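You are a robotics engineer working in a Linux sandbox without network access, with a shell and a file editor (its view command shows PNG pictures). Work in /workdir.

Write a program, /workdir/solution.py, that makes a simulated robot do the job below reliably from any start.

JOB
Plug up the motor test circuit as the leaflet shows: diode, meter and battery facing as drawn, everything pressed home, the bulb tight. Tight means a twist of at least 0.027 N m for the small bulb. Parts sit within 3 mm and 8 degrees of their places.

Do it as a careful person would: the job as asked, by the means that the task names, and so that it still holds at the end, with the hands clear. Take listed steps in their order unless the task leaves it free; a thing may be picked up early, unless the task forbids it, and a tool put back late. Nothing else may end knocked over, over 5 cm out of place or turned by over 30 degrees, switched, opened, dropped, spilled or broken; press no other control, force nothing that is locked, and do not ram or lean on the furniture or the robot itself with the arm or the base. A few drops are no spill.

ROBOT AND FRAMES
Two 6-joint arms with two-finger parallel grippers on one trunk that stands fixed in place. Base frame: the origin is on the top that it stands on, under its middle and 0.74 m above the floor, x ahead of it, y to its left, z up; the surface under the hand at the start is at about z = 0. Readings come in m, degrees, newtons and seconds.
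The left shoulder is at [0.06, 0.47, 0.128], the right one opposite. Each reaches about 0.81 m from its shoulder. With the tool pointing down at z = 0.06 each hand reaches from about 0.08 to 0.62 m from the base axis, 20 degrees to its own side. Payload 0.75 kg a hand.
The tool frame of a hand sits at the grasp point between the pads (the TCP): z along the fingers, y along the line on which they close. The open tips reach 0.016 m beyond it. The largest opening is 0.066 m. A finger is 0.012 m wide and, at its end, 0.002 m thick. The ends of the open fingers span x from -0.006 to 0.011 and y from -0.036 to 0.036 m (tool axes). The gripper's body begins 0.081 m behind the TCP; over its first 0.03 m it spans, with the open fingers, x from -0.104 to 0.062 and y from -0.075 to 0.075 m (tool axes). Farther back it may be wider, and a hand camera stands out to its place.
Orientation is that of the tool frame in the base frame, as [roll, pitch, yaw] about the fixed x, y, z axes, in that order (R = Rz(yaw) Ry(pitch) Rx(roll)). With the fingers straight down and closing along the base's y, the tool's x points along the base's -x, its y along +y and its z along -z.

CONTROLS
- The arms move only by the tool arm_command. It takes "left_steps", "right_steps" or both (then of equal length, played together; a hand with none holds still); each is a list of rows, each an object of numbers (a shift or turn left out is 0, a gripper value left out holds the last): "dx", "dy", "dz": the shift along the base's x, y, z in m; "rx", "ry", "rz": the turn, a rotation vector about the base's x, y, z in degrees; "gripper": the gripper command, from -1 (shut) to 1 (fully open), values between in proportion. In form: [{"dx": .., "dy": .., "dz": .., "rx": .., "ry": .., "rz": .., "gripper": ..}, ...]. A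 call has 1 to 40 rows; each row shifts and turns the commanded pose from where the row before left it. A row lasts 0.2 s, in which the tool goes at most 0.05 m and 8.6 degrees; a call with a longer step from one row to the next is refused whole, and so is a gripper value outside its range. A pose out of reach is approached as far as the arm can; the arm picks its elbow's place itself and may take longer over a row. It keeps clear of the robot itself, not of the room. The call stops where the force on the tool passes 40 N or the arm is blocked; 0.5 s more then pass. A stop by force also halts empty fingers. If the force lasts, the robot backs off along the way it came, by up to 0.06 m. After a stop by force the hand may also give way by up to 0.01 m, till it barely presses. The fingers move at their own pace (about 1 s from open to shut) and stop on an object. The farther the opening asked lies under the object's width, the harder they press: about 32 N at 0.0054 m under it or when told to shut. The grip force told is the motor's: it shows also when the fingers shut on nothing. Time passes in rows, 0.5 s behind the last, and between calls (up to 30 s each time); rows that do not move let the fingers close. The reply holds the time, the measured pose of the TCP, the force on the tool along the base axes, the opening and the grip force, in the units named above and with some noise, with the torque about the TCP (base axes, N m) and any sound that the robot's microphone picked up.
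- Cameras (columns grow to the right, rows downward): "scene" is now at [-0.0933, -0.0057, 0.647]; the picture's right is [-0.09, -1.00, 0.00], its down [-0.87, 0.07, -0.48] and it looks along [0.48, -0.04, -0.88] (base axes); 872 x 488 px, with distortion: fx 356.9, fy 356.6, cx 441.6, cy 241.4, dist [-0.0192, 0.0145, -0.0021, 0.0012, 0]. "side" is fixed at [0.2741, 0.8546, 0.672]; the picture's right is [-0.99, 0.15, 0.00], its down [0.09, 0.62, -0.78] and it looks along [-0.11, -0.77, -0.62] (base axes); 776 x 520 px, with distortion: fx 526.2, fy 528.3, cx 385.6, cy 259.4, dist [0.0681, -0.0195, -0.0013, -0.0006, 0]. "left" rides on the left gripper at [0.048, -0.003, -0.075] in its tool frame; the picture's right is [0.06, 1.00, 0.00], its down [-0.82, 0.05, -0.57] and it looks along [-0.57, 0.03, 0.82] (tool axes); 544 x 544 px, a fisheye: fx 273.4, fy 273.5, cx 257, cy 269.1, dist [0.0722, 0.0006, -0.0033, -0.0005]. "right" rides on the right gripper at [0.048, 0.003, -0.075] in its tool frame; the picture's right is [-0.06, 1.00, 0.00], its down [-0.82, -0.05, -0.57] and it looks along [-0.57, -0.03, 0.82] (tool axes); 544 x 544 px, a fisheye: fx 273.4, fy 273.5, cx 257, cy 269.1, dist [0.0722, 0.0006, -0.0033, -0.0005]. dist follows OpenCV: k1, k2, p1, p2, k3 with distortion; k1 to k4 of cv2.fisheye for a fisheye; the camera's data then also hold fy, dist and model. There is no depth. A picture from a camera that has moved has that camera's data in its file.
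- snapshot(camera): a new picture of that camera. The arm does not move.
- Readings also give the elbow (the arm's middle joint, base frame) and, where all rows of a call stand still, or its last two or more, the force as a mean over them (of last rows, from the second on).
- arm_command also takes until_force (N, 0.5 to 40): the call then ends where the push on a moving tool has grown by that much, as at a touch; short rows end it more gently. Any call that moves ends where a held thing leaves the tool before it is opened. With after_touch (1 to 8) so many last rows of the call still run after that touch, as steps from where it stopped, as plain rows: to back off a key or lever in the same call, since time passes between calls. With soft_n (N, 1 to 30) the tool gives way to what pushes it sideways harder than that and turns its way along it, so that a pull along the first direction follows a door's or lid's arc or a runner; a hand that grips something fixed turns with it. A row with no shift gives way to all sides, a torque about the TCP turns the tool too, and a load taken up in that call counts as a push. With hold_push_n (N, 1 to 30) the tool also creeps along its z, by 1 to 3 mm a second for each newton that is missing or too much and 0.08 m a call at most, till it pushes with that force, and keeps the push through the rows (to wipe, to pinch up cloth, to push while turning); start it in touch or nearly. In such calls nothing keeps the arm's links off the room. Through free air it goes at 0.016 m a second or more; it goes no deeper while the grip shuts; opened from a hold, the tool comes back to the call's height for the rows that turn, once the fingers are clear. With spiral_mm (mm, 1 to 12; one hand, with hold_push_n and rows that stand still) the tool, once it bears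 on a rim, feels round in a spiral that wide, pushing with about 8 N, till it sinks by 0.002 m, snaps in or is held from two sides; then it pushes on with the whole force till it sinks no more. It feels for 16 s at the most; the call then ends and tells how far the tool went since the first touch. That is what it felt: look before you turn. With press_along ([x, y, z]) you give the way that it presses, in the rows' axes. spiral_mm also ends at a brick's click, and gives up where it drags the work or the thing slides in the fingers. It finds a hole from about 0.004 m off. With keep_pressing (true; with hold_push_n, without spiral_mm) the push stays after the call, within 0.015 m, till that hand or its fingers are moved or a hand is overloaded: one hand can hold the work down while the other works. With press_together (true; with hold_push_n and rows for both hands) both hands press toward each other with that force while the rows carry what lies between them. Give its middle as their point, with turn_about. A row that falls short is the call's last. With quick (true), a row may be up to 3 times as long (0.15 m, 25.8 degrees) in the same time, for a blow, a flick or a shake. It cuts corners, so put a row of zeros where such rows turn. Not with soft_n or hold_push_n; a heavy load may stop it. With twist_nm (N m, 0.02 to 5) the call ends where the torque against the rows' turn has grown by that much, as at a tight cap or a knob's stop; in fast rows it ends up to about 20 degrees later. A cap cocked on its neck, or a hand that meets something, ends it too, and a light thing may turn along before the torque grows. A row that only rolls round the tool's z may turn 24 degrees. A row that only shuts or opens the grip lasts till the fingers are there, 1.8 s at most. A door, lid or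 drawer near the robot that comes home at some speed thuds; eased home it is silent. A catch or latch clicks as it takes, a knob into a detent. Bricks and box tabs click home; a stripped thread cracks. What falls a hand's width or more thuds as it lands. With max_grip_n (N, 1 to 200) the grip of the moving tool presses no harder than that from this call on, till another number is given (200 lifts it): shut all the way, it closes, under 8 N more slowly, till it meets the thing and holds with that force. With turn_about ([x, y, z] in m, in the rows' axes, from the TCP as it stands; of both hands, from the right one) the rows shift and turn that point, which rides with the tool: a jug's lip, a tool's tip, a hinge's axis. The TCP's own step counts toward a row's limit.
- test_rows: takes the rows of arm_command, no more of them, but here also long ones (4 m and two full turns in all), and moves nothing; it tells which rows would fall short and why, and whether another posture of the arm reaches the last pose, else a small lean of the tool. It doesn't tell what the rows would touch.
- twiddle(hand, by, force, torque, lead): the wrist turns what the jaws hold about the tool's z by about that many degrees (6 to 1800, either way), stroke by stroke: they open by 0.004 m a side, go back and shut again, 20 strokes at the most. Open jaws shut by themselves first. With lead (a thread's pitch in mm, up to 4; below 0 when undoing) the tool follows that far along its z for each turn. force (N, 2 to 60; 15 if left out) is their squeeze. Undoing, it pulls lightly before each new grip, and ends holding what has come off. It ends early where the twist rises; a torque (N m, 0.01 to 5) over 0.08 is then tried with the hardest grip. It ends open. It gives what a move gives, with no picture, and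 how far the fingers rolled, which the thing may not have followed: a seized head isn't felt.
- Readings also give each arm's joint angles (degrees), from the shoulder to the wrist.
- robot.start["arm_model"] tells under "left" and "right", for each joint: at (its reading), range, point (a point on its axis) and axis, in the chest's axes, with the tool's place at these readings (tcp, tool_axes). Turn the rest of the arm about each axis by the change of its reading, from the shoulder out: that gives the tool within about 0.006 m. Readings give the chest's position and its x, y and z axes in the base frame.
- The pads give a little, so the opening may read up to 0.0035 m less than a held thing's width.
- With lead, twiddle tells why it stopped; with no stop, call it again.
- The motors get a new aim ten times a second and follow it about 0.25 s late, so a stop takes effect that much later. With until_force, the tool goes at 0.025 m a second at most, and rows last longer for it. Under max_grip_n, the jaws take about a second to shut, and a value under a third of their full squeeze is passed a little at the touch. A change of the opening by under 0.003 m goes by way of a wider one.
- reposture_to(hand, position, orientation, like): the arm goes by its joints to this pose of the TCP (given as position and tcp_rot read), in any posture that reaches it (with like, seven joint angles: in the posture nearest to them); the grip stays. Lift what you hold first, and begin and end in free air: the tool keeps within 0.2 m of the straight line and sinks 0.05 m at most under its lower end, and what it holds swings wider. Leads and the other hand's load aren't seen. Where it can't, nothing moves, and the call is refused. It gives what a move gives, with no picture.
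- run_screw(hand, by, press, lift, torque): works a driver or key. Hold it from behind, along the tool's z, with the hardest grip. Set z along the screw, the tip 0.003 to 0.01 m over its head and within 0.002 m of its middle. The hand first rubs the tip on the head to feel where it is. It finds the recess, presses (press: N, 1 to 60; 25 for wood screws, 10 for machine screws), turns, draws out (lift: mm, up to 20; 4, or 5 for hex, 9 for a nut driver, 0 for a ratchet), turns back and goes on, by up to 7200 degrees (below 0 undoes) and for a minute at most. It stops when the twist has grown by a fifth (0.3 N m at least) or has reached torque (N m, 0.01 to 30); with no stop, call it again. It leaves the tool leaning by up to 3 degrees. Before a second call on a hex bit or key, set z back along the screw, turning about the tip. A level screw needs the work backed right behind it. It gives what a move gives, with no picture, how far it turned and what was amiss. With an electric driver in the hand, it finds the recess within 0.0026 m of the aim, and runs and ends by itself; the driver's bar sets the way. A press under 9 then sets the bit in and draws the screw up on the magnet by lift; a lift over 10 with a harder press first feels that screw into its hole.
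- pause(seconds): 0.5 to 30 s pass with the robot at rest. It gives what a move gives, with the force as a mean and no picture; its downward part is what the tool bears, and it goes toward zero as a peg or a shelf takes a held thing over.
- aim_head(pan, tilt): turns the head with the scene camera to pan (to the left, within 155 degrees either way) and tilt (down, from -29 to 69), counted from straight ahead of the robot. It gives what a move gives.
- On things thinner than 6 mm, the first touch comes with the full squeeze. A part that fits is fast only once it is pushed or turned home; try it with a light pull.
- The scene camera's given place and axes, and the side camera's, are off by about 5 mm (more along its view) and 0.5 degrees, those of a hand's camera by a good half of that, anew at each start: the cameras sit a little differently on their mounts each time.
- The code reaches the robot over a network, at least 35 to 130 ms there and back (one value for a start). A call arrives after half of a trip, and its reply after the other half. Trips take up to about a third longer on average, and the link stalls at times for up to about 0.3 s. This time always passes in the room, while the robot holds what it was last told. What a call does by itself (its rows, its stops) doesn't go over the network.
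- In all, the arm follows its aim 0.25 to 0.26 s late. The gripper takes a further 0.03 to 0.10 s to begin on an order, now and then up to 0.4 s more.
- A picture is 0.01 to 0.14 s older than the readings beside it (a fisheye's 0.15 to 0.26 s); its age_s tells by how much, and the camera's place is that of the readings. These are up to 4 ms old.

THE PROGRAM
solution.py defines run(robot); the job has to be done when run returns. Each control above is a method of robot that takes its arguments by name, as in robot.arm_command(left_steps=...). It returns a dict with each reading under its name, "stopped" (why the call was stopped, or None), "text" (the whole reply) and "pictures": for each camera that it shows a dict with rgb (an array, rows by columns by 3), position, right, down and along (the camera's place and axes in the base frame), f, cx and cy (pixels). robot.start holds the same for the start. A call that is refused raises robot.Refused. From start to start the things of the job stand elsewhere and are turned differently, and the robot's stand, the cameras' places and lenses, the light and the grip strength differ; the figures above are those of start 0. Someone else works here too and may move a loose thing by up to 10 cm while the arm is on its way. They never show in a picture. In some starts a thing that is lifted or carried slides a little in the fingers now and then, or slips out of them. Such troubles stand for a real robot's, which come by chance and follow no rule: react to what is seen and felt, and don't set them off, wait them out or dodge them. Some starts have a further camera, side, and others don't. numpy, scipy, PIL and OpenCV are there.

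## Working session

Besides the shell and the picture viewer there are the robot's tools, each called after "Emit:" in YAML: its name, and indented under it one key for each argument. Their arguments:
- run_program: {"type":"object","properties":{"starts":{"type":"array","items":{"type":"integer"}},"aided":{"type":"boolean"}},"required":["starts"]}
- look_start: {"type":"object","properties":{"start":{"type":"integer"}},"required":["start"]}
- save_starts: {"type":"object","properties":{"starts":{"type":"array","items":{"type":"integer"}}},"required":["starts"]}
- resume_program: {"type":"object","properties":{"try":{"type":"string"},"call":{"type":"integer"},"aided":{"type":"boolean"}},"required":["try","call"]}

Start 0 reads:
time: 0.0
left_position: [0.283, 0.0599, 0.271]
left_tcp_rot: [179.4, -0.4, 179.9]
left_force: [0.3, -1.2, 0.9]
left_wrist_torque: [0.07, 0.02, 0.02]
left_opening: 0.066
left_grasp_force: 0.0
left_joint angles: [61.4, 26.4, 0.0, 44.1, 0.2, 110.2, 61.2]
left_elbow: [0.1492, 0.306, 0.37]
right_position: [0.3618, -0.2096, 0.2304]
right_tcp_rot: [-179.5, -0.5, 180.0]
right_force: [-0.4, 0.5, 0.2]
right_wrist_torque: [0.01, -0.03, -0.02]
right_opening: 0.066
right_grasp_force: 0.0
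right_joint angles: [40.7, 8.2, 0.0, 79.2, 0.0, 93.3, 40.7]
right_elbow: [0.137, -0.4041, 0.4162]
chest position: [-0.0, -0.0002, 0.1279]
chest axes: [[1.0, 0.0, 0.0], [0.0, 1.0, 0.0], [0.0, 0.0, 1.0]]
head pan, tilt: [-4.9, 61.2]
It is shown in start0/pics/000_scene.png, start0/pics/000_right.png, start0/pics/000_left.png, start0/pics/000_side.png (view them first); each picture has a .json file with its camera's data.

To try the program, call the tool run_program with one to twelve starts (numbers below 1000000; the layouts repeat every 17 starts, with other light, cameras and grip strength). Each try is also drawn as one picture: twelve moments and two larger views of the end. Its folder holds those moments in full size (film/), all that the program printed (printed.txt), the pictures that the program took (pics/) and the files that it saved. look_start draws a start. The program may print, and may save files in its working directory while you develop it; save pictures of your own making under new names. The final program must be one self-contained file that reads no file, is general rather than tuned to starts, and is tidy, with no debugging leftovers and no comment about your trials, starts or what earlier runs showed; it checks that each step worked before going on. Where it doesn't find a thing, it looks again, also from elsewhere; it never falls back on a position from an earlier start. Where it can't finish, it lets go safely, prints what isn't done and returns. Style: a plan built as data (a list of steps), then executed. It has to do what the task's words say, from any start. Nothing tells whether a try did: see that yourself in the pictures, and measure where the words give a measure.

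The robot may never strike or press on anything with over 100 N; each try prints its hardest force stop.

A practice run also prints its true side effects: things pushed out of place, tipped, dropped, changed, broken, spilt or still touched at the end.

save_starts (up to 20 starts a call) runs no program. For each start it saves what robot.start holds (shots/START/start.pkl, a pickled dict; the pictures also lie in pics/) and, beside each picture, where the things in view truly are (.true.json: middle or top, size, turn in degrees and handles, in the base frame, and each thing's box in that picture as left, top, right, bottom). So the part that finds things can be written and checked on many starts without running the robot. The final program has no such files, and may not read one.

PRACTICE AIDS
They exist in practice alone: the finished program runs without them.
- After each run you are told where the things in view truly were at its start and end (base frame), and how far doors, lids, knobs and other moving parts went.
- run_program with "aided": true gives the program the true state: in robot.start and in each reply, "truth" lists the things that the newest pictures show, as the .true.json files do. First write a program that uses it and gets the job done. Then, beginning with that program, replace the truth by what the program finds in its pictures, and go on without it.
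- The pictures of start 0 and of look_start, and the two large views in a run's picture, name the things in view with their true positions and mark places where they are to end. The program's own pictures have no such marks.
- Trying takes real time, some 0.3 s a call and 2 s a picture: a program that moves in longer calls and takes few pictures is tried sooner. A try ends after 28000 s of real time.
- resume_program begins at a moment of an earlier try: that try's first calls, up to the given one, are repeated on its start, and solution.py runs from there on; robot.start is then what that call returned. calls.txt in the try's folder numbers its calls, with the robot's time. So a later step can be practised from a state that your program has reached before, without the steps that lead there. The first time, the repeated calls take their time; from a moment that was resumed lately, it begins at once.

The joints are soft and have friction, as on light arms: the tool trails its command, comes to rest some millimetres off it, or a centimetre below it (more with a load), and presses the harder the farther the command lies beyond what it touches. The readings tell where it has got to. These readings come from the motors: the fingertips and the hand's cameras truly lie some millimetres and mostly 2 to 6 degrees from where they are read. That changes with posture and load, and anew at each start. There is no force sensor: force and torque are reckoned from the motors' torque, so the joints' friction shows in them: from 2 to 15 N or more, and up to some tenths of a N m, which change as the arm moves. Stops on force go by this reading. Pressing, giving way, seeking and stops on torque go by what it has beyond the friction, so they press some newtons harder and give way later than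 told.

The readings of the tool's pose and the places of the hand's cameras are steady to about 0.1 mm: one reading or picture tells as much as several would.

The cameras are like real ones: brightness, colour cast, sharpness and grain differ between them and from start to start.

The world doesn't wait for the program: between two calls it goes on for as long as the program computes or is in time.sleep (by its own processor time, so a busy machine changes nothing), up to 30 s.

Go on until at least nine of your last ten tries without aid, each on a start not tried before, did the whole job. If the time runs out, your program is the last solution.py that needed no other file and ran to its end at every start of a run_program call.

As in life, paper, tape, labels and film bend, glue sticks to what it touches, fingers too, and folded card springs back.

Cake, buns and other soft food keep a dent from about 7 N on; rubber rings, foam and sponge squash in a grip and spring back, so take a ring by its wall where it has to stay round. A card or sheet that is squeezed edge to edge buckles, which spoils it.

```bash
cd /workdir; ls -laR . | head -50; for f in start0/pics/*.json; do echo $f; cat $f; echo; done; nproc; free -g; python3 -c "import cv2, scipy, numpy; print(cv2.__version__, scipy.__version__, numpy.__version__)"; python3 --version; pip list 2>/dev/null
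```

```text
.:
total 16
drwxr-xr-x  4 agent agent 4096 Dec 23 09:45 .
drwxr-xr-x 22 root  root  4096 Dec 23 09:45 ..
drwxr-xr-x  2 agent agent 4096 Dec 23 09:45 pics
drwxr-xr-x  3 agent agent 4096 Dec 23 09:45 start0

./pics:
total 8
drwxr-xr-x 2 agent agent 4096 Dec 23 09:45 .
drwxr-xr-x 4 agent agent 4096 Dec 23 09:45 ..

./start0:
total 12
drwxr-xr-x 3 agent agent 4096 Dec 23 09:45 .
drwxr-xr-x 4 agent agent 4096 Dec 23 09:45 ..
drwxr-xr-x 2 agent agent 4096 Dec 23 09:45 pics

./start0/pics:
total 1876
drwxr-xr-x 2 agent agent   4096 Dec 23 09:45 .
drwxr-xr-x 3 agent agent   4096 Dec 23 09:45 ..
-rw-r--r-- 1 agent agent    273 Jan  1  1970 000_left.json
-rw-r--r-- 1 agent agent 425812 Jan  1  1970 000_left.png
-rw-r--r-- 1 agent agent    278 Jan  1  1970 000_right.json
-rw-r--r-- 1 agent agent 349478 Jan  1  1970 000_right.png
-rw-r--r-- 1 agent agent    278 Jan  1  1970 000_scene.json
-rw-r--r-- 1 agent agent 546793 Jan  1  1970 000_scene.png
-rw-r--r-- 1 agent agent    277 Jan  1  1970 000_side.json
-rw-r--r-- 1 agent agent 567229 Jan  1  1970 000_side.png
start0/pics/000_left.json
{"position": [0.2371, 0.056, 0.3462], "right": [-0.0569, 0.9983, 0.0105], "down": [0.8216, 0.0409, 0.5686], "along": [0.5673, 0.041, -0.8225], "f": 273.4, "cx": 257.0, "cy": 269.1, "fy": 273.5, "dist": [0.0722, 0.0006, -0.0033, -0.0005], "model": "fisheye", "age_s": 0.207}
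start0/pics/000_right.json
{"position": [0.3152, -0.2055, 0.3059], "right": [0.0594, 0.9982, -0.0083], "down": [0.8224, -0.0442, 0.5671], "along": [0.5657, -0.0405, -0.8236], "f": 273.4, "cx": 257.0, "cy": 269.1, "fy": 273.5, "dist": [0.0722, 0.0006, -0.0033, -0.0005], "model": "fisheye", "age_s": 0.239}
start0/pics/000_scene.json
{"position": [-0.0933, -0.0057, 0.647], "right": [-0.0855, -0.9963, 0.0], "down": [-0.8732, 0.0749, -0.4815], "along": [0.4797, -0.0412, -0.8764], "f": 356.9, "cx": 441.6, "cy": 241.4, "fy": 356.6, "dist": [-0.0192, 0.0145, -0.0021, 0.0012, 0], "model": "radial", "age_s": 0.11}
start0/pics/000_side.json
{"position": [0.2741, 0.8546, 0.672], "right": [-0.9893, 0.1462, 0.0], "down": [0.0911, 0.6165, -0.7821], "along": [-0.1143, -0.7737, -0.6232], "f": 526.2, "cx": 385.6, "cy": 259.4, "fy": 528.3, "dist": [0.0681, -0.0195, -0.0013, -0.0006, 0], "model": "radial", "age_s": 0.112}
2
               total        used        free      shared  buff/cache   available
Mem:               3           0           3           0           0           3
Swap:              0           0           0
4.12.0 1.16.1 2.3.5
Python 3.13.15
```

View /workdir/start0/pics/000_scene.png

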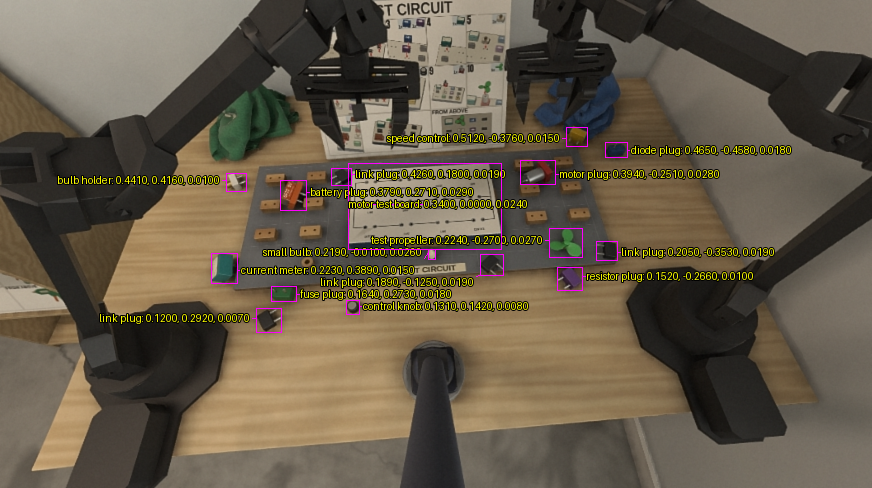

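View /workdir/start0/pics/000_right.png

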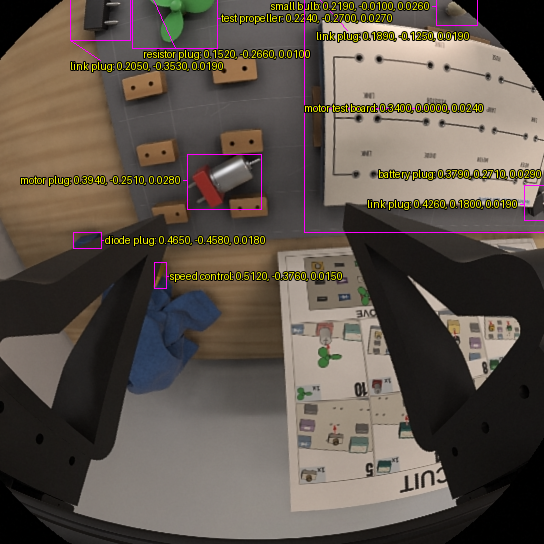

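View /workdir/start0/pics/000_left.png

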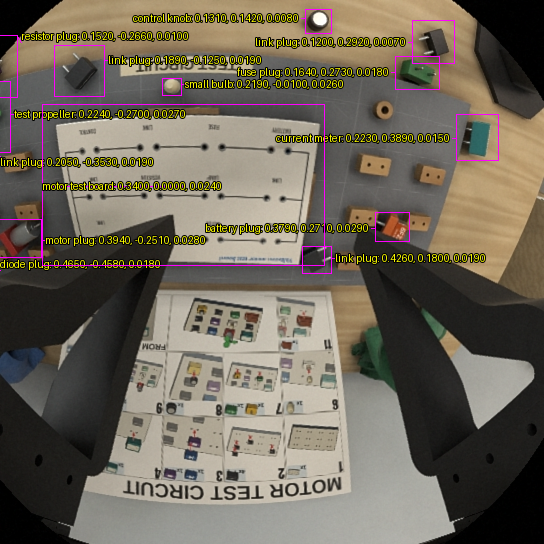

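View /workdir/start0/pics/000_side.png

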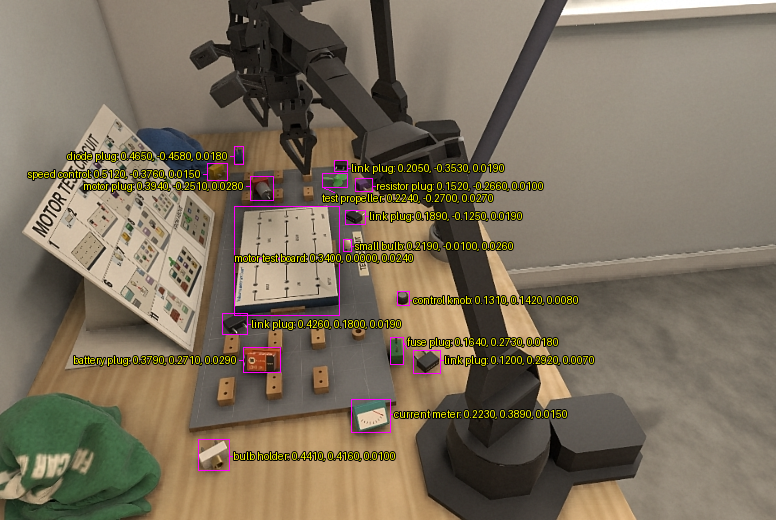

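Emit:
save_starts:
  starts: [0,1,2,3,4,5,6,7,8,9,10,11,12,13,14,15,16]

```text
shots/0: start.pkl, pics/000_scene.true.json, pics/000_right.true.json, pics/000_left.true.json, pics/000_side.true.json
shots/1: start.pkl, pics/000_scene.true.json, pics/000_right.true.json, pics/000_left.true.json, pics/000_side.true.json
shots/2: start.pkl, pics/000_scene.true.json, pics/000_right.true.json, pics/000_left.true.json, pics/000_side.true.json
shots/3: start.pkl, pics/000_scene.true.json, pics/000_right.true.json, pics/000_left.true.json, pics/000_side.true.json
shots/4: start.pkl, pics/000_scene.true.json, pics/000_right.true.json, pics/000_left.true.json, pics/000_side.true.json
shots/5: start.pkl, pics/000_scene.true.json, pics/000_right.true.json, pics/000_left.true.json, pics/000_side.true.json
shots/6: start.pkl, pics/000_scene.true.json, pics/000_right.true.json, pics/000_left.true.json, pics/000_side.true.json
shots/7: start.pkl, pics/000_scene.true.json, pics/000_right.true.json, pics/000_left.true.json, pics/000_side.true.json
shots/8: start.pkl, pics/000_scene.true.json, pics/000_right.true.json, pics/000_left.true.json, pics/000_side.true.json
shots/9: start.pkl, pics/000_scene.true.json, pics/000_right.true.json, pics/000_left.true.json, pics/000_side.true.json
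shots/10: start.pkl, pics/000_scene.true.json, pics/000_right.true.json, pics/000_left.true.json, pics/000_side.true.json
shots/11: start.pkl, pics/000_scene.true.json, pics/000_right.true.json, pics/000_left.true.json, pics/000_side.true.json
shots/12: start.pkl, pics/000_scene.true.json, pics/000_right.true.json, pics/000_left.true.json, pics/000_side.true.json
shots/13: start.pkl, pics/000_scene.true.json, pics/000_right.true.json, pics/000_left.true.json, pics/000_side.true.json
shots/14: start.pkl, pics/000_scene.true.json, pics/000_right.true.json, pics/000_left.true.json, pics/000_side.true.json
shots/15: start.pkl, pics/000_scene.true.json, pics/000_right.true.json, pics/000_left.true.json, pics/000_side.true.json
shots/16: start.pkl, pics/000_scene.true.json, pics/000_right.true.json, pics/000_left.true.json, pics/000_side.true.json
```

Emit:
look_start:
  start: 1

```text
time: 0.0
left_position: [0.3386, 0.1041, 0.2297]
left_tcp_rot: [179.5, -0.2, -180.0]
left_force: [-0.2, -0.2, -1.5]
left_wrist_torque: [0.02, 0.02, -0.04]
left_opening: 0.066
left_grasp_force: 0.1
left_joint angles: [52.8, 21.5, 0.0, 60.1, -0.1, 99.0, 52.7]
left_elbow: [0.16, 0.3389, 0.3851]
right_position: [0.2684, -0.1099, 0.2829]
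right_tcp_rot: [-179.5, -0.5, -179.7]
right_force: [0.3, 0.8, 0.6]
right_wrist_torque: [-0.01, 0.03, 0.01]
right_opening: 0.066
right_grasp_force: 0.0
right_joint angles: [59.9, 13.6, 0.0, 61.5, 0.2, 105.6, 59.6]
right_elbow: [0.1251, -0.3589, 0.4061]
chest position: [-0.0, -0.0001, 0.128]
chest axes: [[1.0, 0.0004, 0.0], [-0.0004, 1.0, 0.0], [0.0, 0.0, 1.0]]
head pan, tilt: [-10.2, 54.8]
pictures: runs/002_start1/pics/000_scene.png, runs/002_start1/pics/000_right.png, runs/002_start1/pics/000_left.png, runs/002_start1/pics/000_side.png
```

View /workdir/runs/002_start1/pics/000_scene.png

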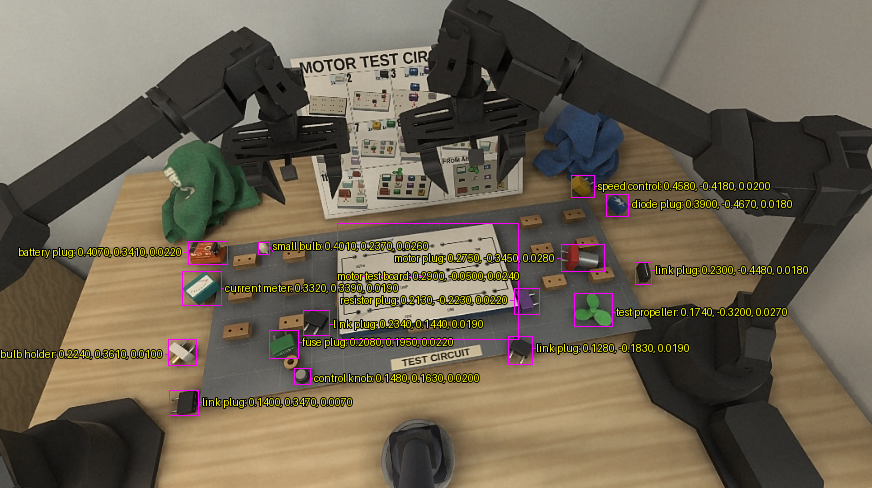

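```bash
cd /workdir; cat > /tmp/sum.py <<'E'
import json,glob,pickle
for s in range(17):
    th={}
    for f in glob.glob(f'shots/{s}/pics/*.true.json'):
        for t in json.load(open(f))['things']:
            th[(t['name'],tuple(t['centre']))]=t
    print('---',s, len(th))
    for k in sorted(th):
        t=th[k]; print(f"{t['name']:18s}",t['centre'],t['yaw'],t.get('tilt'),t['foot_top_z'], {a:b for a,b in t.items() if a not in('name','centre','yaw','tilt','foot_top_z','box','size')} or '')
E
python3 /tmp/sum.py
```

```text
--- 0 16
battery plug       [0.379, 0.271, 0.029] -12.0 60 [0.005, 0.052] 
bulb holder        [0.441, 0.416, 0.01] -153.0 90 [0.0, 0.02] 
control knob       [0.131, 0.142, 0.008] -17.0 0 [0.0, 0.015] 
current meter      [0.223, 0.389, 0.015] 9.0 41 [-0.011, 0.04] 
diode plug         [0.465, -0.458, 0.018] 93.0 180 [0.0, 0.036] 
fuse plug          [0.164, 0.273, 0.018] 84.0 180 [0.0, 0.036] 
link plug          [0.12, 0.292, 0.007] -149.0 90 [0.0, 0.014] 
link plug          [0.189, -0.125, 0.019] 131.0 90 [0.012, 0.026] 
link plug          [0.205, -0.353, 0.019] -14.0 90 [0.012, 0.026] 
link plug          [0.426, 0.18, 0.019] -147.0 90 [0.012, 0.026] 
motor plug         [0.394, -0.251, 0.028] 22.0 95 [0.008, 0.048] 
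motor test board   [0.34, 0.0, 0.024] -90.0 0 [0.012, 0.036] 
resistor plug      [0.152, -0.266, 0.01] -154.0 90 [0.0, 0.02] 
small bulb         [0.219, -0.01, 0.026] -97.0 0 [0.012, 0.041] 
speed control      [0.512, -0.376, 0.015] -127.0 90 [0.0, 0.03] 
test propeller     [0.224, -0.27, 0.027] -90.0 0 [0.022, 0.033] 
--- 1 16
battery plug       [0.407, 0.341, 0.022] -96.0 10 [-0.003, 0.046] 
bulb holder        [0.224, 0.361, 0.01] 49.0 90 [0.0, 0.02] 
control knob       [0.148, 0.163, 0.02] 121.0 0 [0.012, 0.027] 
current meter      [0.332, 0.339, 0.019] 132.0 0 [0.0, 0.038] 
diode plug         [0.39, -0.467, 0.018] 18.0 1 [0.0, 0.036] 
fuse plug          [0.208, 0.195, 0.022] -72.0 90 [0.012, 0.032] 
link plug          [0.128, -0.183, 0.019] 51.0 90 [0.012, 0.026] 
link plug          [0.14, 0.347, 0.007] 3.0 90 [0.0, 0.014] 
link plug          [0.23, -0.448, 0.018] -14.0 1 [0.0, 0.036] 
link plug          [0.234, 0.144, 0.019] 59.0 90 [0.012, 0.026] 
motor plug         [0.275, -0.345, 0.028] -18.0 95 [0.008, 0.048] 
motor test board   [0.29, -0.05, 0.024] -90.0 0 [0.012, 0.036] 
resistor plug      [0.213, -0.223, 0.022] -177.0 90 [0.012, 0.032] 
small bulb         [0.401, 0.237, 0.026] 48.0 0 [0.012, 0.041] 
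speed control      [0.458, -0.418, 0.02] -106.0 144 [-0.01, 0.049] 
test propeller     [0.174, -0.32, 0.027] -90.0 0 [0.022, 0.033] 
--- 2 16
battery plug       [0.077, 0.189, 0.015] -142.0 97 [-0.002, 0.033] 
bulb holder        [0.327, 0.112, 0.032] 2.0 180 [0.012, 0.052] 
control knob       [0.415, 0.048, 0.02] -38.0 0 [0.012, 0.027] 
current meter      [0.392, 0.331, 0.019] -141.0 0 [0.0, 0.038] 
diode plug         [0.282, -0.447, 0.018] 88.0 1 [0.0, 0.036] 
fuse plug          [0.307, 0.369, 0.018] 149.0 1 [0.0, 0.036] 
link plug          [0.094, -0.299, 0.007] -152.0 90 [0.0, 0.014] 
link plug          [0.172, 0.372, 0.007] 29.0 90 [0.0, 0.014] 
link plug          [0.267, 0.306, 0.019] -9.0 90 [0.012, 0.026] 
link plug          [0.442, -0.282, 0.014] -177.0 89 [0.0, 0.028] 
motor plug         [0.075, -0.241, 0.016] -16.0 95 [-0.004, 0.036] 
motor test board   [0.29, -0.05, 0.024] -90.0 0 [0.012, 0.036] 
resistor plug      [0.224, -0.238, 0.022] 63.0 90 [0.012, 0.032] 
small bulb         [0.426, 0.141, 0.026] 132.0 0 [0.012, 0.041] 
speed control      [0.275, -0.345, 0.027] 108.0 90 [0.012, 0.042] 
test propeller     [0.174, -0.32, 0.027] -90.0 0 [0.022, 0.033] 
--- 3 16
battery plug       [0.396, 0.216, 0.027] -83.0 97 [0.01, 0.045] 
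bulb holder        [0.279, 0.185, 0.022] 158.0 90 [0.012, 0.032] 
control knob       [0.249, 0.389, 0.011] 5.0 87 [-0.005, 0.027] 
current meter      [0.302, 0.274, 0.027] -11.0 41 [0.001, 0.052] 
diode plug         [0.392, -0.43, 0.01] -171.0 90 [0.0, 0.02] 
fuse plug          [0.154, 0.291, 0.018] -73.0 180 [0.0, 0.036] 
link plug          [0.182, 0.171, 0.019] 179.0 90 [0.012, 0.026] 
link plug          [0.311, -0.29, 0.019] -39.0 90 [0.012, 0.026] 
link plug          [0.42, 0.399, 0.018] 175.0 180 [0.0, 0.036] 
link plug          [0.435, -0.386, 0.013] -93.0 90 [0.0, 0.026] 
motor plug         [0.254, -0.358, 0.026] 180.0 90 [0.006, 0.045] 
motor test board   [0.34, 0.0, 0.024] -90.0 0 [0.012, 0.036] 
resistor plug      [0.151, -0.242, 0.01] -132.0 90 [0.0, 0.02] 
small bulb         [0.198, 0.347, 0.026] -101.0 0 [0.012, 0.041] 
speed control      [0.461, -0.359, 0.035] 178.0 0 [0.012, 0.058] 
test propeller     [0.224, -0.27, 0.027] -90.0 0 [0.022, 0.033] 
--- 4 16
battery plug       [0.172, 0.068, 0.027] 69.0 95 [0.011, 0.044] 
bulb holder        [0.428, 0.266, 0.022] -111.0 90 [0.012, 0.032] 
control knob       [0.435, 0.34, 0.008] 95.0 0 [0.0, 0.015] 
current meter      [0.089, 0.238, 0.019] 12.0 0 [0.0, 0.038] 
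diode plug         [0.485, -0.37, 0.01] 69.0 90 [0.0, 0.02] 
fuse plug          [0.312, 0.288, 0.032] 74.0 0 [0.014, 0.05] 
link plug          [0.155, -0.072, 0.019] -135.0 90 [0.012, 0.026] 
link plug          [0.278, 0.238, 0.019] 100.0 90 [0.012, 0.026] 
link plug          [0.364, -0.452, 0.007] -4.0 90 [0.0, 0.014] 
link plug          [0.417, -0.432, 0.018] -32.0 1 [0.0, 0.036] 
motor plug         [0.122, -0.249, 0.04] 76.0 7 [-0.002, 0.082] 
motor test board   [0.29, -0.05, 0.024] -90.0 0 [0.012, 0.036] 
resistor plug      [0.329, -0.228, 0.022] -156.0 90 [0.012, 0.032] 
small bulb         [0.108, 0.193, 0.014] -101.0 0 [0.0, 0.029] 
speed control      [0.349, -0.372, 0.029] 80.0 44 [0.002, 0.056] 
test propeller     [0.174, -0.32, 0.027] -90.0 0 [0.022, 0.033] 
--- 5 16
battery plug       [0.227, 0.187, 0.027] 107.0 97 [0.01, 0.045] 
bulb holder        [0.416, 0.422, 0.01] -173.0 90 [0.0, 0.02] 
control knob       [0.52, 0.246, 0.008] -34.0 0 [0.0, 0.015] 
current meter      [0.272, 0.419, 0.019] 65.0 0 [0.0, 0.038] 
diode plug         [0.465, -0.386, 0.018] -78.0 1 [0.0, 0.036] 
fuse plug          [0.126, 0.274, 0.01] -71.0 90 [0.0, 0.02] 
link plug          [0.195, -0.184, 0.019] -105.0 90 [0.012, 0.026] 
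link plug          [0.198, 0.031, 0.019] 160.0 90 [0.012, 0.026] 
link plug          [0.276, 0.36, 0.019] 38.0 90 [0.012, 0.026] 
link plug          [0.383, -0.423, 0.007] -100.0 90 [0.0, 0.014] 
motor plug         [0.298, -0.453, 0.016] -168.0 95 [-0.004, 0.036] 
motor test board   [0.34, 0.0, 0.024] -90.0 0 [0.012, 0.036] 
resistor plug      [0.371, -0.475, 0.01] 17.0 90 [0.0, 0.02] 
small bulb         [0.209, 0.09, 0.026] 158.0 0 [0.012, 0.041] 
speed control      [0.34, -0.425, 0.02] -93.0 144 [-0.01, 0.049] 
test propeller     [0.224, -0.27, 0.027] -90.0 0 [0.022, 0.033] 
--- 6 16
battery plug       [0.362, 0.277, 0.029] -167.0 58 [0.005, 0.053] 
bulb holder        [0.448, 0.356, 0.022] -151.0 90 [0.012, 0.032] 
control knob       [0.126, 0.189, 0.008] 54.0 0 [0.0, 0.015] 
current meter      [0.209, 0.402, 0.019] 19.0 0 [0.0, 0.038] 
diode plug         [0.436, -0.337, 0.032] -144.0 0 [0.014, 0.05] 
fuse plug          [0.424, 0.419, 0.01] -156.0 90 [0.0, 0.02] 
link plug          [0.143, 0.241, 0.018] 66.0 1 [0.0, 0.036] 
link plug          [0.198, -0.354, 0.019] -28.0 90 [0.012, 0.026] 
link plug          [0.267, -0.362, 0.019] -175.0 90 [0.012, 0.026] 
link plug          [0.46, 0.133, 0.019] -62.0 90 [0.012, 0.026] 
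motor plug         [0.399, -0.313, 0.028] -6.0 95 [0.008, 0.048] 
motor test board   [0.34, 0.0, 0.024] -90.0 0 [0.012, 0.036] 
resistor plug      [0.274, -0.182, 0.022] 27.0 90 [0.012, 0.032] 
small bulb         [0.209, -0.051, 0.026] 41.0 0 [0.012, 0.041] 
speed control      [0.089, -0.139, 0.018] -40.0 138 [-0.009, 0.045] 
test propeller     [0.224, -0.27, 0.027] -90.0 0 [0.022, 0.033] 
--- 7 16
battery plug       [0.254, 0.235, 0.029] 79.0 64 [0.006, 0.052] 
bulb holder        [0.476, 0.294, 0.022] -16.0 90 [0.012, 0.032] 
control knob       [0.126, 0.273, 0.008] -88.0 0 [0.0, 0.015] 
current meter      [0.164, 0.369, 0.019] -142.0 0 [0.0, 0.038] 
diode plug         [0.202, -0.15, 0.022] -9.0 90 [0.012, 0.032] 
fuse plug          [0.326, 0.283, 0.022] 54.0 90 [0.012, 0.032] 
link plug          [0.139, -0.326, 0.018] -31.0 1 [0.0, 0.036] 
link plug          [0.19, 0.03, 0.019] 128.0 90 [0.012, 0.026] 
link plug          [0.368, -0.324, 0.032] 30.0 0 [0.014, 0.05] 
link plug          [0.422, 0.275, 0.019] 115.0 90 [0.012, 0.026] 
motor plug         [0.534, -0.267, 0.016] -54.0 95 [-0.004, 0.036] 
motor test board   [0.34, 0.0, 0.024] -90.0 0 [0.012, 0.036] 
resistor plug      [0.084, -0.218, 0.01] 107.0 90 [0.0, 0.02] 
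small bulb         [0.252, 0.401, 0.007] 4.0 90 [-0.003, 0.018] 
speed control      [0.353, -0.374, 0.023] 10.0 0 [0.0, 0.046] 
test propeller     [0.224, -0.27, 0.027] -90.0 0 [0.022, 0.033] 
--- 8 16
battery plug       [0.347, 0.184, 0.029] 97.0 59 [0.005, 0.053] 
bulb holder        [0.326, 0.338, 0.012] -179.0 66 [-0.006, 0.029] 
control knob       [0.281, 0.358, 0.008] -60.0 0 [0.0, 0.015] 
current meter      [0.224, 0.337, 0.019] 21.0 0 [0.0, 0.038] 
diode plug         [0.329, -0.48, 0.01] -145.0 90 [0.0, 0.02] 
fuse plug          [0.277, 0.282, 0.022] -17.0 90 [0.012, 0.032] 
link plug          [0.117, 0.182, 0.013] 179.0 90 [0.0, 0.027] 
link plug          [0.15, 0.237, 0.019] 12.0 90 [0.012, 0.026] 
link plug          [0.26, -0.23, 0.019] -24.0 90 [0.012, 0.026] 
link plug          [0.352, -0.232, 0.019] -54.0 90 [0.012, 0.026] 
motor plug         [0.106, -0.215, 0.016] -23.0 95 [-0.004, 0.036] 
motor test board   [0.29, -0.05, 0.024] -90.0 0 [0.012, 0.036] 
resistor plug      [0.163, -0.204, 0.022] 16.0 90 [0.012, 0.032] 
small bulb         [0.152, -0.041, 0.026] -157.0 0 [0.012, 0.041] 
speed control      [0.348, -0.284, 0.027] 137.0 90 [0.012, 0.042] 
test propeller     [0.174, -0.32, 0.027] -90.0 0 [0.022, 0.033] 
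--- 9 16
battery plug       [0.227, 0.327, 0.027] -91.0 97 [0.01, 0.045] 
bulb holder        [0.385, 0.185, 0.022] 106.0 90 [0.012, 0.032] 
control knob       [0.184, 0.4, 0.008] 119.0 0 [0.0, 0.015] 
current meter      [0.387, 0.385, 0.019] 134.0 0 [0.0, 0.038] 
diode plug         [0.483, -0.207, 0.022] 129.0 111 [0.0, 0.043] 
fuse plug          [0.246, 0.392, 0.01] -8.0 90 [0.0, 0.02] 
link plug          [0.14, 0.162, 0.007] -67.0 90 [0.0, 0.014] 
link plug          [0.401, -0.348, 0.019] -110.0 90 [0.012, 0.026] 
link plug          [0.472, 0.24, 0.019] -52.0 90 [0.012, 0.026] 
link plug          [0.494, -0.313, 0.013] -20.0 82 [-0.002, 0.028] 
motor plug         [0.247, -0.342, 0.029] 96.0 90 [0.012, 0.046] 
motor test board   [0.34, 0.0, 0.024] -90.0 0 [0.012, 0.036] 
resistor plug      [0.472, 0.03, 0.022] -128.0 90 [0.012, 0.032] 
small bulb         [0.166, 0.347, 0.014] -102.0 0 [0.0, 0.029] 
speed control      [0.321, -0.415, 0.023] 30.0 0 [0.0, 0.046] 
test propeller     [0.224, -0.27, 0.027] -90.0 0 [0.022, 0.033] 
--- 10 16
battery plug       [0.346, 0.161, 0.028] -105.0 44 [0.002, 0.054] 
bulb holder        [0.134, 0.267, 0.022] 112.0 90 [0.012, 0.032] 
control knob       [0.23, 0.223, 0.02] -169.0 0 [0.012, 0.027] 
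current meter      [0.276, 0.362, 0.017] 180.0 90 [0.0, 0.034] 
diode plug         [0.449, -0.16, 0.016] -1.0 90 [0.0, 0.032] 
fuse plug          [0.159, -0.081, 0.022] 76.0 90 [0.012, 0.032] 
link plug          [0.104, -0.245, 0.018] -80.0 1 [0.0, 0.036] 
link plug          [0.146, -0.248, 0.019] -113.0 90 [0.012, 0.026] 
link plug          [0.203, 0.305, 0.019] 67.0 90 [0.012, 0.026] 
link plug          [0.414, 0.346, 0.007] 84.0 90 [0.0, 0.014] 
motor plug         [0.283, -0.491, 0.017] -96.0 98 [-0.007, 0.041] 
motor test board   [0.29, -0.05, 0.024] -90.0 0 [0.012, 0.036] 
resistor plug      [0.278, -0.345, 0.022] 74.0 90 [0.012, 0.032] 
small bulb         [0.302, 0.439, 0.007] -4.0 90 [-0.001, 0.016] 
speed control      [0.418, -0.33, 0.035] -139.0 0 [0.012, 0.058] 
test propeller     [0.174, -0.32, 0.027] -90.0 0 [0.022, 0.033] 
--- 11 16
battery plug       [0.167, 0.133, 0.021] 7.0 8 [-0.002, 0.045] 
bulb holder        [0.407, 0.195, 0.022] -143.0 90 [0.012, 0.032] 
control knob       [0.223, 0.415, 0.008] 134.0 0 [0.0, 0.015] 
current meter      [0.375, 0.408, 0.019] -78.0 0 [0.0, 0.038] 
diode plug         [0.274, -0.421, 0.01] -137.0 90 [0.0, 0.02] 
fuse plug          [0.155, 0.3, 0.01] 151.0 90 [0.0, 0.02] 
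link plug          [0.127, 0.161, 0.007] -38.0 90 [0.0, 0.014] 
link plug          [0.321, -0.291, 0.019] -166.0 90 [0.012, 0.026] 
link plug          [0.409, -0.181, 0.019] 68.0 90 [0.012, 0.026] 
link plug          [0.475, 0.367, 0.019] -101.0 90 [0.012, 0.026] 
motor plug         [0.454, -0.327, 0.038] -108.0 68 [0.007, 0.068] 
motor test board   [0.34, 0.0, 0.024] -90.0 0 [0.012, 0.036] 
resistor plug      [0.217, -0.407, 0.018] 165.0 180 [0.0, 0.036] 
small bulb         [0.211, 0.07, 0.026] -121.0 0 [0.012, 0.041] 
speed control      [0.131, -0.224, 0.023] -172.0 0 [0.0, 0.046] 
test propeller     [0.224, -0.27, 0.027] -90.0 0 [0.022, 0.033] 
--- 12 16
battery plug       [0.292, 0.421, 0.015] 132.0 97 [-0.002, 0.033] 
bulb holder        [0.473, 0.352, 0.022] -155.0 90 [0.012, 0.032] 
control knob       [0.424, 0.394, 0.008] 60.0 0 [0.0, 0.015] 
current meter      [0.352, 0.397, 0.019] 146.0 0 [0.0, 0.038] 
diode plug         [0.432, -0.394, 0.01] 18.0 90 [0.0, 0.02] 
fuse plug          [0.155, 0.214, 0.01] 87.0 90 [0.0, 0.02] 
link plug          [0.146, -0.162, 0.018] 66.0 1 [0.0, 0.036] 
link plug          [0.152, -0.315, 0.007] -124.0 90 [0.0, 0.014] 
link plug          [0.187, -0.008, 0.019] 30.0 90 [0.012, 0.026] 
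link plug          [0.409, 0.199, 0.019] -110.0 90 [0.012, 0.026] 
motor plug         [0.442, -0.281, 0.028] 70.0 95 [0.008, 0.048] 
motor test board   [0.34, 0.0, 0.024] -90.0 0 [0.012, 0.036] 
resistor plug      [0.309, -0.437, 0.01] -46.0 90 [0.0, 0.02] 
small bulb         [0.297, 0.282, 0.026] -164.0 0 [0.012, 0.041] 
speed control      [0.468, -0.025, 0.035] -121.0 0 [0.012, 0.058] 
test propeller     [0.224, -0.27, 0.027] -90.0 0 [0.022, 0.033] 
--- 13 16
battery plug       [0.221, 0.274, 0.027] 2.0 97 [0.01, 0.045] 
bulb holder        [0.123, 0.205, 0.01] 107.0 90 [0.0, 0.02] 
control knob       [0.292, 0.382, 0.011] 179.0 90 [-0.004, 0.026] 
current meter      [0.514, 0.259, 0.019] -159.0 0 [0.0, 0.038] 
diode plug         [0.221, 0.052, 0.03] -94.0 0 [0.012, 0.048] 
fuse plug          [0.452, 0.361, 0.03] 153.0 0 [0.012, 0.048] 
link plug          [0.167, 0.383, 0.013] -3.0 90 [0.0, 0.026] 
link plug          [0.213, 0.105, 0.019] 179.0 90 [0.012, 0.026] 
link plug          [0.24, -0.329, 0.019] -52.0 90 [0.012, 0.026] 
link plug          [0.301, -0.402, 0.018] 175.0 1 [0.0, 0.036] 
motor plug         [0.55, -0.306, 0.016] 112.0 95 [-0.004, 0.036] 
motor test board   [0.34, 0.0, 0.024] -90.0 0 [0.012, 0.036] 
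resistor plug      [0.189, -0.412, 0.01] -42.0 90 [0.0, 0.02] 
small bulb         [0.336, 0.25, 0.026] 111.0 0 [0.012, 0.041] 
speed control      [0.203, -0.118, 0.035] 92.0 0 [0.012, 0.058] 
test propeller     [0.224, -0.27, 0.027] -90.0 0 [0.022, 0.033] 
--- 14 16
battery plug       [0.496, 0.226, 0.015] 98.0 97 [-0.002, 0.033] Traceback (most recent call last):
  File "/tmp/sum.py", line 9, in <module>
    t=th[k]; print(f"{t['name']:18s}",t['centre'],t['yaw'],t.get('tilt'),t['foot_top_z'], {a:b for a,b in t.items() if a not in('name','centre','yaw','tilt','foot_top_z','box','size')} or '')
                                                  ~^^^^^^^
KeyError: 'yaw'
```

```bash
cd /workdir; mkdir -p v; cat > /tmp/m.py <<'E'
import cv2,numpy as np,pickle
ims=[]
for s in range(17):
    p=pickle.load(open(f'shots/{s}/start.pkl','rb'))['pictures']
    im=p['scene']['rgb'][:,:,::-1].copy()
    cv2.putText(im,str(s),(10,30),0,1,(0,0,255),2)
    ims.append(im); print(s,list(p),im.shape,p['scene']['position'],p['scene']['f'],p['left']['f'],p['left']['cx'],p['left']['cy'],p['left']['dist'],p['left']['rgb'].shape)
for k in range(3):
    a=ims[k*6:k*6+6]
    while len(a)<6:a.append(a[0]*0)
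    cv2.imwrite(f'v/m{k}.png',np.vstack([np.hstack(a[i*2:i*2+2]) for i in range(3)]))
E
python3 /tmp/m.py
```

```text
0 ['scene', 'right', 'left', 'side'] (488, 872, 3) [-0.0933 -0.0057  0.647 ] 356.9 273.4 257.0 269.1 [ 0.0722  0.0006 -0.0033 -0.0005] (544, 544, 3)
1 ['scene', 'right', 'left', 'side'] (488, 872, 3) [-0.0869 -0.0132  0.655 ] 404.2 273.4 257.0 269.1 [ 0.0722  0.0006 -0.0033 -0.0005] (544, 544, 3)
2 ['scene', 'right', 'left', 'side'] (488, 872, 3) [-0.1031 -0.0054  0.6389] 303.9 273.4 257.0 269.1 [ 0.0722  0.0006 -0.0033 -0.0005] (544, 544, 3)
3 ['scene', 'right', 'left', 'side'] (488, 872, 3) [-0.0882 -0.0093  0.6527] 304.6 273.4 257.0 269.1 [ 0.0722  0.0006 -0.0033 -0.0005] (544, 544, 3)
4 ['scene', 'right', 'left', 'side'] (488, 872, 3) [-0.0917 -0.0171  0.6505] 370.7 273.4 257.0 269.1 [ 0.0722  0.0006 -0.0033 -0.0005] (544, 544, 3)
5 ['scene', 'right', 'left', 'side'] (488, 872, 3) [-0.0898 -0.0102  0.6511] 411.5 273.4 257.0 269.1 [ 0.0722  0.0006 -0.0033 -0.0005] (544, 544, 3)
6 ['scene', 'right', 'left', 'side'] (488, 872, 3) [-0.0942  0.0022  0.646 ] 414.7 273.4 257.0 269.1 [ 0.0722  0.0006 -0.0033 -0.0005] (544, 544, 3)
7 ['scene', 'right', 'left', 'side'] (488, 872, 3) [-0.1015  0.014   0.6411] 386.6 273.4 257.0 269.1 [ 0.0722  0.0006 -0.0033 -0.0005] (544, 544, 3)
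8 ['scene', 'right', 'left', 'side'] (488, 872, 3) [-0.0937  0.0012  0.6465] 402.7 273.4 257.0 269.1 [ 0.0722  0.0006 -0.0033 -0.0005] (544, 544, 3)
9 ['scene', 'right', 'left', 'side'] (488, 872, 3) [-0.0839  0.0052  0.6574] 327.9 273.4 257.0 269.1 [ 0.0722  0.0006 -0.0033 -0.0005] (544, 544, 3)
10 ['scene', 'right', 'left', 'side'] (488, 872, 3) [-0.0882 -0.0047  0.6522] 368.7 273.4 257.0 269.1 [ 0.0722  0.0006 -0.0033 -0.0005] (544, 544, 3)
11 ['scene', 'right', 'left', 'side'] (488, 872, 3) [-0.0904 -0.0074  0.6501] 331.6 273.4 257.0 269.1 [ 0.0722  0.0006 -0.0033 -0.0005] (544, 544, 3)
12 ['scene', 'right', 'left', 'side'] (488, 872, 3) [-0.0906 -0.0041  0.6495] 387.6 273.4 257.0 269.1 [ 0.0722  0.0006 -0.0033 -0.0005] (544, 544, 3)
13 ['scene', 'right', 'left', 'side'] (488, 872, 3) [-0.0875 -0.0131  0.6541] 362.4 273.4 257.0 269.1 [ 0.0722  0.0006 -0.0033 -0.0005] (544, 544, 3)
14 ['scene', 'right', 'left', 'side'] (488, 872, 3) [-0.0978  0.0103  0.6435] 362.2 273.4 257.0 269.1 [ 0.0722  0.0006 -0.0033 -0.0005] (544, 544, 3)
15 ['scene', 'right', 'left', 'side'] (488, 872, 3) [-0.1006  0.0033  0.6406] 346.4 273.4 257.0 269.1 [ 0.0722  0.0006 -0.0033 -0.0005] (544, 544, 3)
16 ['scene', 'right', 'left', 'side'] (488, 872, 3) [-0.0936  0.0024  0.6466] 382.2 273.4 257.0 269.1 [ 0.0722  0.0006 -0.0033 -0.0005] (544, 544, 3)
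```

```bash
cd /workdir; sed -i "s/t\['yaw'\]/t.get('yaw')/; s/range(17)/range(14,17)/" /tmp/sum.py; python3 /tmp/sum.py
```

```text
--- 14 16
battery plug       [0.496, 0.226, 0.015] 98.0 97 [-0.002, 0.033] Traceback (most recent call last):
  File "/tmp/sum.py", line 9, in <module>
    t=th[k]; print(f"{t['name']:18s}",t['centre'],t.get('yaw'),t.get('tilt'),t['foot_top_z'], {a:b for a,b in t.items() if a not in('name','centre','yaw','tilt','foot_top_z','box','size')} or '')
                                                                             ~^^^^^^^^^^^^^^
KeyError: 'foot_top_z'
```

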